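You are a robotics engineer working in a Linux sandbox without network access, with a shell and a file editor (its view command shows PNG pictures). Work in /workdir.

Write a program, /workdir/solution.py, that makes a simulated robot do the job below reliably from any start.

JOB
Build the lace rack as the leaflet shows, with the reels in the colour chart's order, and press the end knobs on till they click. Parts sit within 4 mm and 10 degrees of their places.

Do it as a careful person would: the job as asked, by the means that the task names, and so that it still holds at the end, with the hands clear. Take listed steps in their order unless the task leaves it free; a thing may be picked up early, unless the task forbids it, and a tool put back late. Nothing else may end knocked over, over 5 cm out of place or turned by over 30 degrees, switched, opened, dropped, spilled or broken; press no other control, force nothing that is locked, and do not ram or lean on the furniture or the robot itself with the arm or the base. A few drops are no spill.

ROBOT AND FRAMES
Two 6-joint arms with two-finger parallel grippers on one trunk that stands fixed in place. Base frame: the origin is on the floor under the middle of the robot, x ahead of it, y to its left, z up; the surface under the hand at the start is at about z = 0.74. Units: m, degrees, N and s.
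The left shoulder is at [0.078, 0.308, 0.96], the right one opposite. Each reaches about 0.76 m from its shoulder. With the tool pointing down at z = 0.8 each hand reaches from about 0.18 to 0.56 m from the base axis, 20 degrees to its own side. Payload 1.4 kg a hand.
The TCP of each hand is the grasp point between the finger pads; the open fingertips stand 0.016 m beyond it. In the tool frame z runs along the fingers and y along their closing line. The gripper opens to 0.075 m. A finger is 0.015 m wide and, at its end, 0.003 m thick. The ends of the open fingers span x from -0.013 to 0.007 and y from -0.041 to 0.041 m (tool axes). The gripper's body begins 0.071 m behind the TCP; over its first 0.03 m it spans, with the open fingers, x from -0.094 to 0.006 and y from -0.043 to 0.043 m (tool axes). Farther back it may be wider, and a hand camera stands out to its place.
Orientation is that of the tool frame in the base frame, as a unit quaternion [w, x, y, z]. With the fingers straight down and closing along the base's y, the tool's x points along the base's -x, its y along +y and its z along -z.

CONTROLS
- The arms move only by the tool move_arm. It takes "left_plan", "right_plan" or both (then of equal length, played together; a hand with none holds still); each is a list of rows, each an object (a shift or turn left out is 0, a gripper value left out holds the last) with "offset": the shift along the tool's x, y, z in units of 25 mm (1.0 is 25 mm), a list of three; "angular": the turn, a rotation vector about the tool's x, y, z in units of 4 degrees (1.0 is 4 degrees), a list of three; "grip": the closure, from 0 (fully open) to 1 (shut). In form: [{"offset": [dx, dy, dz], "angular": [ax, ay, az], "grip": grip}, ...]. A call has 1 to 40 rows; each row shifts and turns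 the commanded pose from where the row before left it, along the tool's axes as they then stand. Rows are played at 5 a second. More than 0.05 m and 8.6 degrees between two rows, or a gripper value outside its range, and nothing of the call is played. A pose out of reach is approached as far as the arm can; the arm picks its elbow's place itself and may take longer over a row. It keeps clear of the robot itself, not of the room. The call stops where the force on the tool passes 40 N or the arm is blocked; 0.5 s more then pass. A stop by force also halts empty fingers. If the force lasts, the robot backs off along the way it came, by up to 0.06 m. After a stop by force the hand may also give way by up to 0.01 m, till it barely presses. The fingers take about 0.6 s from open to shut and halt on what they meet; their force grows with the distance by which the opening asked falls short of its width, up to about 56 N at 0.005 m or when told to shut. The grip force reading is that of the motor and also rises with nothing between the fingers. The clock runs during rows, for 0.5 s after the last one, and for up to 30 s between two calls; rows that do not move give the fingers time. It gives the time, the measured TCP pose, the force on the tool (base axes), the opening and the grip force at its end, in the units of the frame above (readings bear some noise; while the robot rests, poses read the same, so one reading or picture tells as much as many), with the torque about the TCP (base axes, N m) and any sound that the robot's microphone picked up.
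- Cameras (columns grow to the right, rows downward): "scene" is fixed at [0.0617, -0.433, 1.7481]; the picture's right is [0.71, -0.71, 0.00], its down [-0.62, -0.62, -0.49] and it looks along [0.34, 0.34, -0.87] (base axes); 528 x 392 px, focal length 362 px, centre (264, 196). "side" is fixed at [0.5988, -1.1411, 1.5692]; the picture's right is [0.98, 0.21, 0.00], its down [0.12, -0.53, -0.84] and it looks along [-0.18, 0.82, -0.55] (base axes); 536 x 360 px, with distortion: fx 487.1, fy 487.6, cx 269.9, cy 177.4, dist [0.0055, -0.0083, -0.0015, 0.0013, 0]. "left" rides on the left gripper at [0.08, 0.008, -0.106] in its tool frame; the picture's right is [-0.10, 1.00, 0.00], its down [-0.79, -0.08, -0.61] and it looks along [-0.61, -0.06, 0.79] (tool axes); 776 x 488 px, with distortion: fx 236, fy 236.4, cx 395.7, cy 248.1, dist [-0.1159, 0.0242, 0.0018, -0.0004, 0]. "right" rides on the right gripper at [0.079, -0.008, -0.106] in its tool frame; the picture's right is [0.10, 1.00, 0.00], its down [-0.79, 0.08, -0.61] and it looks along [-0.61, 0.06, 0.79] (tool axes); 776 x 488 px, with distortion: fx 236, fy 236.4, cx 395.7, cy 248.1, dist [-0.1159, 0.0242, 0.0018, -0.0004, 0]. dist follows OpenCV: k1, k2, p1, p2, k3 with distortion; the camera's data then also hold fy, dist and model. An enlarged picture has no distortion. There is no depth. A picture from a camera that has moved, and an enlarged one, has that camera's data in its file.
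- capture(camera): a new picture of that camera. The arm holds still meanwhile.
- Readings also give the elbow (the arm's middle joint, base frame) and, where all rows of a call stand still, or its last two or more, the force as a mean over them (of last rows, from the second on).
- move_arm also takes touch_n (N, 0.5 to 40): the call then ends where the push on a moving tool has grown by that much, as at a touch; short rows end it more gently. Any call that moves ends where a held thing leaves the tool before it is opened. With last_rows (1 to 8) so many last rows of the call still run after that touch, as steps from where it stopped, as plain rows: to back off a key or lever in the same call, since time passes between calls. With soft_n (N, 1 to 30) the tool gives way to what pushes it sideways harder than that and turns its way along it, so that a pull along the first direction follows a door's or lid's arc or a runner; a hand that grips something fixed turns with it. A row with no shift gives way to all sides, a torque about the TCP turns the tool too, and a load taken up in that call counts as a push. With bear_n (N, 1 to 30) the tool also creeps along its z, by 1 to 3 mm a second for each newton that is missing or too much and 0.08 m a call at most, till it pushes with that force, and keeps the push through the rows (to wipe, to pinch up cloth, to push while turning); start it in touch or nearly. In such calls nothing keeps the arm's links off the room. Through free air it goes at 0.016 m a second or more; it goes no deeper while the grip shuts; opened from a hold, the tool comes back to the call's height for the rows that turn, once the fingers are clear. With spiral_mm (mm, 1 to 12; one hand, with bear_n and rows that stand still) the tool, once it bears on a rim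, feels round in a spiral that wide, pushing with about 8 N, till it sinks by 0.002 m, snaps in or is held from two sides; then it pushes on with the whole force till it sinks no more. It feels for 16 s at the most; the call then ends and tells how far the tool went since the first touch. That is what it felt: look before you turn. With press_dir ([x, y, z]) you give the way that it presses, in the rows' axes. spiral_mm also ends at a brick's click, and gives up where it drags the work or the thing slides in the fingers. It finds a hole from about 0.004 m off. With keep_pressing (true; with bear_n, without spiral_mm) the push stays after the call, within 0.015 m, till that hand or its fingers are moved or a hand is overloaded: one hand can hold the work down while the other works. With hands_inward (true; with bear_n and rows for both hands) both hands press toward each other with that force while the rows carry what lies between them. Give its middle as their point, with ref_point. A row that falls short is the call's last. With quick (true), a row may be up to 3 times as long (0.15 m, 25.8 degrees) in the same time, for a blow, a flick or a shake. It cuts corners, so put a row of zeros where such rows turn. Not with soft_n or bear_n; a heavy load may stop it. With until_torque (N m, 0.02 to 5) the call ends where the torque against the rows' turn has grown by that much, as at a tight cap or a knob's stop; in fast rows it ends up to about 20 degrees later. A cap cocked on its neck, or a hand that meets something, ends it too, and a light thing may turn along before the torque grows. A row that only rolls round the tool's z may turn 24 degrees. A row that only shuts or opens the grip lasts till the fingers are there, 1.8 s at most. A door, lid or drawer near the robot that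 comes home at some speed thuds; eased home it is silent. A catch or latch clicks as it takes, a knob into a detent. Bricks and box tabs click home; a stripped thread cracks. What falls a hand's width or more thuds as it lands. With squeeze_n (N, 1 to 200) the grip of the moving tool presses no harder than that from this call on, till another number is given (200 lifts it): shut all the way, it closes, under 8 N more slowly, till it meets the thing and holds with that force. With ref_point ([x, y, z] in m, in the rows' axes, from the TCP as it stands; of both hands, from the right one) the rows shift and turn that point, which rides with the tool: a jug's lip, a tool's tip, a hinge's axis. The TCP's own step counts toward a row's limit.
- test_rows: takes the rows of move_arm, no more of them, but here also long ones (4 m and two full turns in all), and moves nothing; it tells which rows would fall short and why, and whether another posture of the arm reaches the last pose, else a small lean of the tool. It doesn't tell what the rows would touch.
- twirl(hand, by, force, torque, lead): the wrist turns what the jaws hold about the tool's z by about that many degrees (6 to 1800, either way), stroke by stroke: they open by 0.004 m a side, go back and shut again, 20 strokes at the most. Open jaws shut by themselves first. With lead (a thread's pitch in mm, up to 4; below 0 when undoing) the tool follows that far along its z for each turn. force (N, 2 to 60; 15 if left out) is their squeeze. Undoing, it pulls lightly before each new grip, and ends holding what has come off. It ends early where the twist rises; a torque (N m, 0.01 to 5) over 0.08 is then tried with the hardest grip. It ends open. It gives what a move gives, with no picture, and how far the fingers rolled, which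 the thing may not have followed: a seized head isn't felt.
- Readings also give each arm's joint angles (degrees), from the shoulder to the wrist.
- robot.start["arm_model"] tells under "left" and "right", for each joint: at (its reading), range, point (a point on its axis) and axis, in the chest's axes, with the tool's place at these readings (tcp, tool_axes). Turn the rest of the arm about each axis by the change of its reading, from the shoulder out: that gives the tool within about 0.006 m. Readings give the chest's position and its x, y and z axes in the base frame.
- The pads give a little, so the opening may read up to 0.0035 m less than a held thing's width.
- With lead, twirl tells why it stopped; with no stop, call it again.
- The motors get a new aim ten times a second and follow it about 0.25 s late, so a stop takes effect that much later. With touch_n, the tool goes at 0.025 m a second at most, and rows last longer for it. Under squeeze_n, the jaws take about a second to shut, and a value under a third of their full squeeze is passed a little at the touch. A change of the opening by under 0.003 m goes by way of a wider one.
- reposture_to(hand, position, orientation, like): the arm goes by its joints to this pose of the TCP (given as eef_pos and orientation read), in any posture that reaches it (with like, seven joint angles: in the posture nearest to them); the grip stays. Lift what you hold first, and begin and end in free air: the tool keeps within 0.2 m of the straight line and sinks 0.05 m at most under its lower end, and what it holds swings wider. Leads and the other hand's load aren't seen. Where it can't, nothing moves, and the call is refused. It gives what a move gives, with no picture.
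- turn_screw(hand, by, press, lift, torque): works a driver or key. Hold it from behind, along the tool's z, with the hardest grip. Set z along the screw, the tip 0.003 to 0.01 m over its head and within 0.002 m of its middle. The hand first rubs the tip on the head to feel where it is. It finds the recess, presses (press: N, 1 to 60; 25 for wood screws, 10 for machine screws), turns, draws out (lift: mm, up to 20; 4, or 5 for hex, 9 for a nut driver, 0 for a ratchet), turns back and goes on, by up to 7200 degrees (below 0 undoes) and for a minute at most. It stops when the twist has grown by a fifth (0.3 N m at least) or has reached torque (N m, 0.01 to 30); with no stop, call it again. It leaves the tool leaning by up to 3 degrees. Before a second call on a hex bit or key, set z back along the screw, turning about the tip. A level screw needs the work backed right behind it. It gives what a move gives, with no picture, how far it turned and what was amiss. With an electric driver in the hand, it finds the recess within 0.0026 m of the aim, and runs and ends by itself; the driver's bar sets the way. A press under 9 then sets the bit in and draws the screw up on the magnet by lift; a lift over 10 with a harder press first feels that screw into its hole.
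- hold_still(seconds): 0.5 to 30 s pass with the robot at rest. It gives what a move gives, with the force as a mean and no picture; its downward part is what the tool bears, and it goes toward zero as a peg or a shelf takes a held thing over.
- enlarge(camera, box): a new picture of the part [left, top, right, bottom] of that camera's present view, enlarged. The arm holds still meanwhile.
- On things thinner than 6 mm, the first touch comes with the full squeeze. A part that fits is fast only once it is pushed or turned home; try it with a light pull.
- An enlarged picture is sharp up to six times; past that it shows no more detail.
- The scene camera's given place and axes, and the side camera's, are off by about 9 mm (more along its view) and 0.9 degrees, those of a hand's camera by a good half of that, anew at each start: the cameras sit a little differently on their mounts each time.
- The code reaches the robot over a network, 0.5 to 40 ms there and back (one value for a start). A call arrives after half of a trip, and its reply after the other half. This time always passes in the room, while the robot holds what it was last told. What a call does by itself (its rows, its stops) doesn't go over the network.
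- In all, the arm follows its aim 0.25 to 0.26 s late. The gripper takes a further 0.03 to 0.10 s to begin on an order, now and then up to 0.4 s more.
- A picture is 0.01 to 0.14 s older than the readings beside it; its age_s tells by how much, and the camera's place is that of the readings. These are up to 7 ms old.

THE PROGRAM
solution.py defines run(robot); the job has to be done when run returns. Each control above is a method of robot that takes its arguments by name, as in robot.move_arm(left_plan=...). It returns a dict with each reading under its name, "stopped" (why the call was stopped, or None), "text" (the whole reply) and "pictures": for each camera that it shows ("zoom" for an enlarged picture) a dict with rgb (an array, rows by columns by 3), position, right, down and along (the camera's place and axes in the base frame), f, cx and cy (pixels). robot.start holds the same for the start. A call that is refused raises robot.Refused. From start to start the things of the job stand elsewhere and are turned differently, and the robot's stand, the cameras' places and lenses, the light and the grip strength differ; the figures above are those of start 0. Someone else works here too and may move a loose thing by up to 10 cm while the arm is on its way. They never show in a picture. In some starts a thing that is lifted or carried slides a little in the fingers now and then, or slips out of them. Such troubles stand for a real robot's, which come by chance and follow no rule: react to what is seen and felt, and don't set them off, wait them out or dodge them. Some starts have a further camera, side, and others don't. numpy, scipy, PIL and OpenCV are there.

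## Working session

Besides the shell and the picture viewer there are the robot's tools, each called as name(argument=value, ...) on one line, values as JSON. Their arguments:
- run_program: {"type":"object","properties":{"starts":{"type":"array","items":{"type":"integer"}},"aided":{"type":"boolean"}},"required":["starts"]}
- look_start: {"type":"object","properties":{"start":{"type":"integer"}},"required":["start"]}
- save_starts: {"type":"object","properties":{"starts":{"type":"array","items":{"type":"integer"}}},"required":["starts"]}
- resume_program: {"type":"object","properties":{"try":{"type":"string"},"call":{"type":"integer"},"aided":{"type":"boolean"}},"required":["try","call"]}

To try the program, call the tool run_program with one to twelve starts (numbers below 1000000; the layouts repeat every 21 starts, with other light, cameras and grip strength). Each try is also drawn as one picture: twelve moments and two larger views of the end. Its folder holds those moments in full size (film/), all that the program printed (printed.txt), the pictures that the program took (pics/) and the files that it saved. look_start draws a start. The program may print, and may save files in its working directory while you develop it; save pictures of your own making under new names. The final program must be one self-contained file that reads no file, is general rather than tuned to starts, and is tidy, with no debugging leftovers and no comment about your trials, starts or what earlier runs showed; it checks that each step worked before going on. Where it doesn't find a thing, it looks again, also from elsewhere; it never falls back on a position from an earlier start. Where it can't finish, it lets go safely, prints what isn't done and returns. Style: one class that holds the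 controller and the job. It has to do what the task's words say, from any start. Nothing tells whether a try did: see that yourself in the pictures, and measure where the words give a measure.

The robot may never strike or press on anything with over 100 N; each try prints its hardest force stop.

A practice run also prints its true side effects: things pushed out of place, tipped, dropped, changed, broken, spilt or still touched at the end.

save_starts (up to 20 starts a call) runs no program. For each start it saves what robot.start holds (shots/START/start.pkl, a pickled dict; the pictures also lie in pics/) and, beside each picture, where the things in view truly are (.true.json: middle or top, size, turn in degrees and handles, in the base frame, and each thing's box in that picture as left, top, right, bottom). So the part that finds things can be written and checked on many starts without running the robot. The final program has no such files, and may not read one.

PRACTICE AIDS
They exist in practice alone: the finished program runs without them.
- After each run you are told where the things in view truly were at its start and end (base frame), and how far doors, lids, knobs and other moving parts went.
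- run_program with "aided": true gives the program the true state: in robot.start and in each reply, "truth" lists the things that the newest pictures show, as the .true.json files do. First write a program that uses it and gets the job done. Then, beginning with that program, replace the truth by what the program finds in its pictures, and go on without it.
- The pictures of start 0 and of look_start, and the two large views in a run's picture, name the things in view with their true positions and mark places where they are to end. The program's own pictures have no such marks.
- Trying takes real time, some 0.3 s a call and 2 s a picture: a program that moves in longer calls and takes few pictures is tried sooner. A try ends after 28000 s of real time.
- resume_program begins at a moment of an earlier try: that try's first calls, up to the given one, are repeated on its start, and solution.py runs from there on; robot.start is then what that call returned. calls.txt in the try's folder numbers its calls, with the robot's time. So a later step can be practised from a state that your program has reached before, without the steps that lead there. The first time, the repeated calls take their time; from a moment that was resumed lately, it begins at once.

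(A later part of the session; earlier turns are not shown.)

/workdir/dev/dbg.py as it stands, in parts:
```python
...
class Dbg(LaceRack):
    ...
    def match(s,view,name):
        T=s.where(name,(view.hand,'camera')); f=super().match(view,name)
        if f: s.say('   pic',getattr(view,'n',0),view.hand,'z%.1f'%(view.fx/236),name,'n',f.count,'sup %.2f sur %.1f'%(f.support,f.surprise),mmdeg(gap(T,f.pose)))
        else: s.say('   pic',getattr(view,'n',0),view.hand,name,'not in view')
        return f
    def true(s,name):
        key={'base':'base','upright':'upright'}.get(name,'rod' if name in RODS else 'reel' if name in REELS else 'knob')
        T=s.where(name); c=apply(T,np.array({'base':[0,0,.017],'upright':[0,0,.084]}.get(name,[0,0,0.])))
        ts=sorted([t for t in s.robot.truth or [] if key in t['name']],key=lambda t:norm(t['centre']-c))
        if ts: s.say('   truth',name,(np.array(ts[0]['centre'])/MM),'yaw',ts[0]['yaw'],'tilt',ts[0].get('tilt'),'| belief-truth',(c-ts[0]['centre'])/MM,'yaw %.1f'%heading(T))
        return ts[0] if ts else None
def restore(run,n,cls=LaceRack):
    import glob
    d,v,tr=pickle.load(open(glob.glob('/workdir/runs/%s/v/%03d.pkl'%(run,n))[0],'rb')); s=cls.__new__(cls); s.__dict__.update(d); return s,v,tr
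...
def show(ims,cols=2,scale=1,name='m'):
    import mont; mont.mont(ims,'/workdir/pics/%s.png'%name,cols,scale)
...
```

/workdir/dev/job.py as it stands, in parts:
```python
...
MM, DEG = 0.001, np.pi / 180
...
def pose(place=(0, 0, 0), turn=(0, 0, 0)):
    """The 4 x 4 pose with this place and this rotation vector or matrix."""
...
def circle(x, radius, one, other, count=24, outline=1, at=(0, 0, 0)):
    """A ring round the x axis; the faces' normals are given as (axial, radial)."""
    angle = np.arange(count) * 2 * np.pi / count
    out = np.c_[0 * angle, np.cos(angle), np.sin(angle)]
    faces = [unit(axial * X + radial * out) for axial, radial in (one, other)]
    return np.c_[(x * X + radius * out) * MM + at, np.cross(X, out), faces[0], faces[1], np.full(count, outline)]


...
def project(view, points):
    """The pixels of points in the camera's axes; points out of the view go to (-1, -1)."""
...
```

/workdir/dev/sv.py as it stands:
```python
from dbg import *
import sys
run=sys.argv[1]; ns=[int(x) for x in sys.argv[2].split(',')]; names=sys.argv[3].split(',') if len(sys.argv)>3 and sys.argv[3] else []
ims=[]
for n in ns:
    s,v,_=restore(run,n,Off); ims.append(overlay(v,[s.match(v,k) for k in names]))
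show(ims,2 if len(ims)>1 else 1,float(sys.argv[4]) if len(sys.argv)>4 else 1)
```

```bash
cd /workdir; for s in 3 24 45; do echo == $s; grep -v ' pic ' runs/020_start$s/trace.txt | sed -n '/at grasp low/,/at grasp red/p' | grep -E ' tip|line up|by joints|seen|MISSED|home|pushed 116|truth .* rod' | sed 's/belief-truth/b-t/; s/yaw.*tilt/t/; s/ yaw.*//; s/  */ /g' | cut -d' ' -f4- | cut -c1-75 | tr '\n' ';' | sed 's/; *tip/\n tip/g' | awk 'NR%3==0{print; next}{printf "%s",$0}'; done; cd dev;  python3 sv.py 020_start3 $(grep -B8 -m1 ' knob \[' ../runs/020_start3/trace.txt | awk '/pic/{print $4}' | sort -u | tr '\n' ',')$(grep -B4 -m1 'knob at' ../runs/020_start3/trace.txt | awk '/pic/{print $4}' | sort -u) "first knob",green,"low rod" 0.8 | cut -c1-120
```

```text
== 3
tip [-56.9 0.6 -1.3] tip [-57.2 0.4 1.1];truth low rod [357. 278. 821.] t 90 | b-t [ 0.8 -0.5 -0.4] tip [-12.6 -0.7 -0.7];line up [-0.5 0. 0.1];by joints [19.9 0.1 0.1];seen [19.3 0.1 -0.1] [ 0.1 -0.4 0.3 0.1 0.3 -0.1];pushed 116 [-1.8 0.6 0.4 -0.2 -0.5 0.1] [3.5, 2.2, -1.9];home [-0.9 0.1 -0.6 0. 1.1 0.4];truth low rod [354. 108. 819.] t 90 | b-t [ 1. -0.9 0.7]
 tip [-56.5 1.4 0.1] tip [-56.5 1.5 0.7];truth middle rod [432. 274. 857.] t 89 | b-t [ 1.6 1.2 -1. ] tip [-10.8 -2.1 0.6];line up [ 0.1 -1. -0.1];by joints [19.4 0.2 -1.6];seen [19.4 0.9 -2. ] [ 0.1 -0.5 0.3 -0.1 0.2 0. ];pushed 116 [-1.6 1.2 0.7 -0.3 -0.3 0.5] [4.0, 1.6, -1.6];home [-0.7 0.2 -0.6 -0. 1.1 0.3];truth middle rod [429. 107. 854.] t 90 | b-t [ 1.2 -1.3 0.7]
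 tip [-56.4 -0.4 -2. ] tip [-56.6 -0.5 -1. ];truth high rod [505. 274. 891.] t 90 | b-t [ 1.8 -0.1 -0.8] tip [-12.3 0.6 1.1];line up [-0.5 1.6 1.5];line up [-0.2 -0.5 -0.6];by joints [19. 0.5 -0.7];seen [18.9 0.4 -1.2] [ 0.1 -0.5 0.4 -0.1 0.3 0. ];pushed 116 [-2.1 0.8 1.2 0.2 -0.1 0.2] [4.9, 2.2, -0.9];home [ 0.4 0. 0.2 -0. -0.4 0.2];truth high rod [504. 107. 889.] t 90 | b-t [ 0.9 -3.7 1.2];
== 24
tip [-58.5 0.5 -2.2] tip [-58.6 0.5 -1. ];truth low rod [356. 278. 820.] t 90 | b-t [ 1.8 0.6 -1.4] tip [-11.4 -0.7 -0.1];line up [ 0.7 -0. 0.9];by joints [19.5 0.9 -0.9];seen [17.7 0.9 -0.9] [-0.1 -0.2 0.2 0. 0.2 0.1];pushed 116 [-1.3 1.5 1.1 -0.2 -0.3 0.3] [4.3, 4.7, -3.2];home [-1. 0.4 -0.6 -0. 0.9 0.7];truth low rod [355. 108. 819.] t 90 | b-t [ 0.6 -1. 0.7]
 tip [-57.9 1.6 -1.2] tip [-58.1 1.5 0.2];truth middle rod [432. 277. 857.] t 90 | b-t [ 2.1 -0.2 -0.5] tip [-12.6 -1. -0.1];line up [ 0.4 -0.6 -0.3];by joints [18.3 -0.2 -1.1];seen [17.3 0.5 -1.5] [-0. -0.3 0.3 -0. 0.3 0.1];pushed 116 [-1.6 1.6 1.2 -0. -0.2 0.3] [4.1, 2.4, -0.7];home [-1.5 0.1 -0.6 -0. 0.9 0.3];truth middle rod [429. 108. 854.] t 90 | b-t [ 1.6 -1.7 0.5]
 tip [-57.4 -1.5 -1.1] tip [-57.3 -1.1 -1.7];truth high rod [504. 275. 891.] t 91 | b-t [ 2.5 -0.4 -0.1] tip [-11.2 0.5 1.6];line up [1.1 0. 1.4];line up [0.4 1.3 0. ];line up [ 0.1 0. -0.8];by joints [ 9. 1.8 -0.5];seen [ 1.7 2.1 -2.7] [-0. -0.4 0.4 -0.1 2.8 0.1];MISSED HOLE
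 tip [-47.9 -1.6 3.6] tip [-47.9 -1.4 4.2];truth high rod [504. 266. 899.] t 93 | b-t [ 2.4 -0.3 -1.3] tip [-14.7 0.3 -1.7];line up [ 0.4 0.1 -0.5];by joints [18. 0.6 -0.1];seen [16.7 0.6 -1. ] [-0.1 -0.3 0.2 -0.1 0.5 0.1];pushed 116 [-1.7 0.8 0.5 -0.2 -0.1 0.3] [6.0, 2.2, -1.4];home [-3.7 0.5 -0.5 -0. 0.8 0.7];truth high rod [505. 109. 889.] t 90 | b-t [ 1.4 -1.6 0.3];
== 45
tip [-59.3 -1.1 -2. ] tip [-59.3 -1. -0.8];truth low rod [357. 279. 820.] t 90 | b-t [ 0.6 0.3 -1.1] tip [-12. 0.9 0.3];line up [ 1.1 -1.1 0.4];by joints [19.3 -0. -0.3];seen [18.1 -0. -0.7] [ 0.2 0.3 0.2 0. 0.2 -0. ];pushed 116 [-2.4 1.8 0.8 0. -0.2 0.2] [3.9, 5.0, -1.8];home [-1.5 -0. -0.5 -0. 0.8 0.1];truth low rod [355. 109. 819.] t 90 | b-t [ 0.9 -1.4 0.7]
 tip [-58. -0.3 -1.1] tip [-58.2 0. 1.1];truth middle rod [432. 277. 857.] t 90 | b-t [ 1.3 -0.1 -0.5] tip [-12.3 -1.2 0.4];line up [ 1.9 -1. 1.5];line up [-0.9 1.7 0.5];line up [1. 1.1 0.2];by joints [18.9 0.2 -0.6];seen [17.8 0.4 -1.3] [ 0.1 0.3 0.2 -0. 0.2 -0. ];pushed 116 [-1.7 0.5 0.2 -0.2 -0.2 0.5] [3.7, 2.2, -1.5];home [-0.7 0.2 -0.7 -0. 1.2 0.5];truth middle rod [430. 108. 854.] t 90 | b-t [ 1.4 -2.1 0.5]
 tip [-56.7 0.4 -2.4] tip [-57.1 -0.1 -0.1];truth high rod [507. 276. 891.] t 89 | b-t [ 2. -1.4 -0.9] tip [-13.3 0.6 1.2];line up [-0.5 0.6 2.1];line up [ 0.8 -0.7 -1. ];line up [-1. -0.4 -1.5];line up [0.5 0.8 2.3];by joints [18.7 0.8 -0.9];seen [17.7 1.3 -1.8] [ 0.1 0.3 0.2 -0.1 0.3 0. ];pushed 116 [-2.3 0.7 0.9 -0.1 -0.3 -0. ] [4.7, 2.0, -1.7];home [-1.6 0.2 -0.7 -0. 1. 0.1];truth high rod [506. 107. 889.] t 90 | b-t [ 0.6 -1.6 0.2];
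   pic 78 left z4.8 first knob n 72 sup 0.65 sur 0.8 [ 0.7  2.  -2.6 -0.  -0.1  0. ]
   pic 78 left green not in view
   pic 78 left low rod not in view
   pic 79 left z4.8 first knob n 72 sup 0.45 sur 0.6 [ 0.2  0.7  0.4 -0.  -0.1  0. ]
   pic 79 left green not in view
   pic 79 left low rod not in view
   pic 94 right z1.5 first knob n 19 sup 0.84 sur 0.4 [ 1.2 -0.1 -0.2 -0.  -0.   0.2]
   pic 94 right z1.5 green n 62 sup 0.43 sur 2.6 [-3.6 -0.5  0.6 -0.   0.2 -0.2]
   pic 94 right low rod not in view
```

View /workdir/pics/m.png

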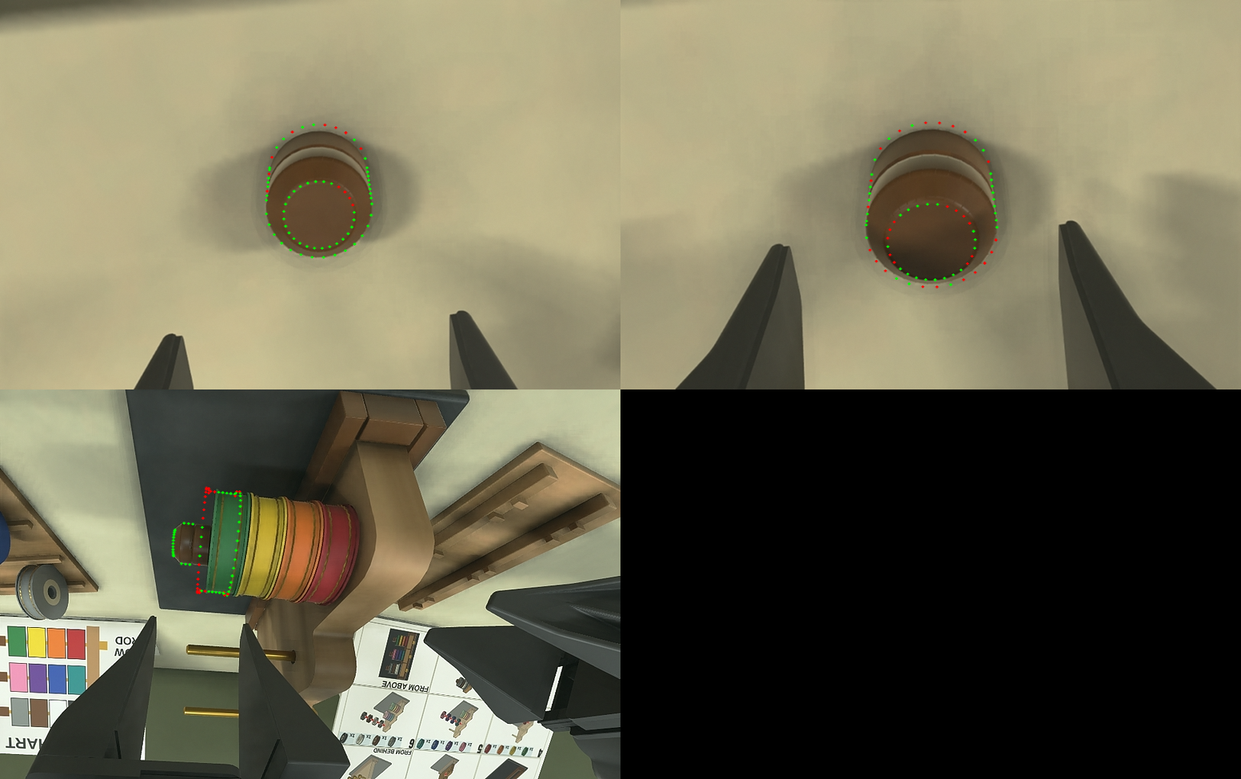

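```bash
cd /workdir/dev; cat > z5.py <<'E'
from dbg import *
run='020_start3'; L=[l.split() for l in open('../runs/%s/trace.txt'%run) if 'second knob n' in l]; print([(l[3],l[4],l[5],l[11]) for l in L])
ims=[]
for n in (int(L[-1][3]),int(L[-2][3]),int(L[-4][3])):
    s,v,_=restore(run,n,Off); f=s.match(v,'second knob'); c=project(v,f.pose[:3,3]).astype(int); r=int(0.024*v.fx/f.pose[2,3]); print(n,f.pose[:3,3]/MM,f.pose[:3,0],'px/mm',450/48)
    im=cv2.resize(cv2.getRectSubPix(v.rgb,(2*r,2*r),(float(c[0]),float(c[1]))),(450,450),interpolation=cv2.INTER_CUBIC); im=(255*(im/255.)**.7).astype(np.uint8)
    for p in f.pixels: cv2.circle(im,tuple(((p-c+r)*225/r).astype(int).tolist()),1,(0,255,0),-1)
    ims.append(im)
show(ims,3,1)
E
python3 z5.py
```

```text
[('95', 'left', 'z4.8', '0.58'), ('96', 'left', 'z4.8', '0.58'), ('97', 'left', 'z4.9', '0.49'), ('98', 'left', 'z1.8', '0.53'), ('99', 'left', 'z4.8', '0.54'), ('101', 'right', 'z4.9', '0.89'), ('102', 'right', 'z4.9', '0.82'), ('103', 'right', 'z4.9', '0.82'), ('104', 'left', 'z1.5', '0.47'), ('105', 'right', 'z1.5', '0.78'), ('106', 'right', 'z4.0', '0.64'), ('107', 'right', 'z2.5', '0.62'), ('111', 'right', 'z1.0', '0.52')]
   pic 111 right z1.0 second knob n 42 sup 0.55 sur 1.1 [ 0.1 -0.9  1.2 -0.   0.1  0.3]
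111 [ -7.7 -54.8 169.5] [1.  0.1 0. ] px/mm 9.375
   pic 107 right z2.5 second knob n 45 sup 0.62 sur 0.6 [-0.2  0.  -0.1 -0.   0.  -0.1]
107 [ -4.3   1.2 155.4] [-0.1 -0.1  1. ] px/mm 9.375
   pic 105 right z1.5 second knob n 44 sup 0.76 sur 0.9 [-0.4  0.1  0.2 -0.   0.  -0.1]
105 [ -4.4   1.1 155.5] [-0.1 -0.1  1. ] px/mm 9.375
```

View /workdir/pics/m.png

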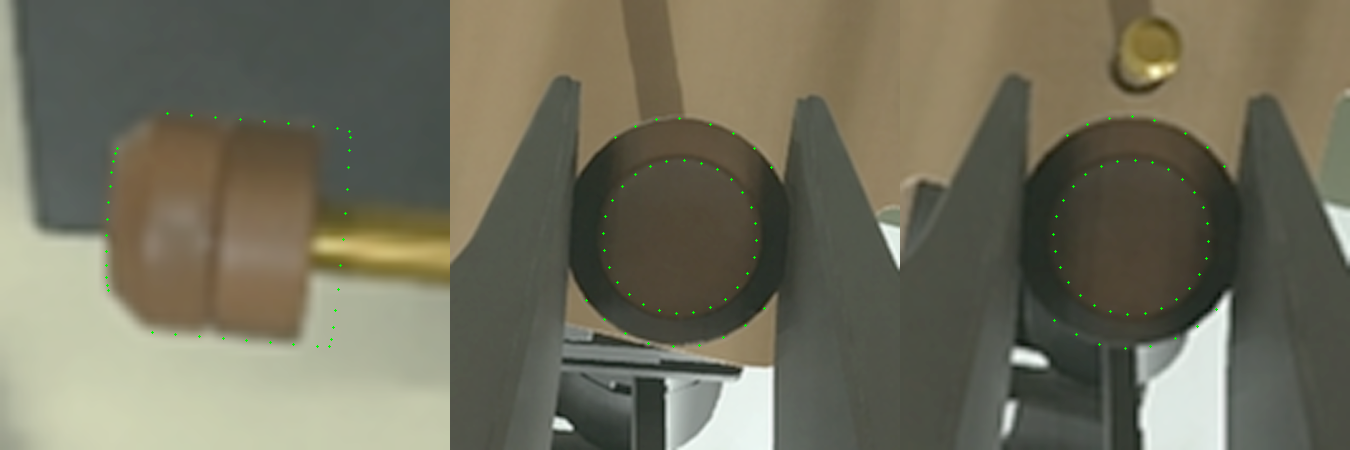

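```bash
cd /workdir; ls; ls dev dev/src; wc -l dev/src/*.py
```

```text
dev
pics
runs
shots
solution.py
start0
dev:
__pycache__
build.py
cal.py
cal2.py
cal3.py
cam.py
dbg.py
edge.py
f1.py
f2.py
job.py
job_prev.py
kin.py
kin2.py
lib0.py
lib1.py
m1.py
m10.py
m11.py
m12.py
m13.py
m14.py
m15.py
m16.py
m17.py
m18.py
m2.py
m3.py
m4.py
m5.py
m6.py
m7.py
m8.py
m9.py
mods.py
mont.py
r1.py
r2.py
r3.py
rch.py
rch2.py
src
sv.py
t1.py
z1.py
z2.py
z3.py
z4.py
z5.py

dev/src:
10_geom.py
20_belief.py
30_motion.py
40_find.py
50_job.py
  528 dev/src/10_geom.py
  195 dev/src/20_belief.py
  116 dev/src/30_motion.py
  133 dev/src/40_find.py
  298 dev/src/50_job.py
 1270 total
```

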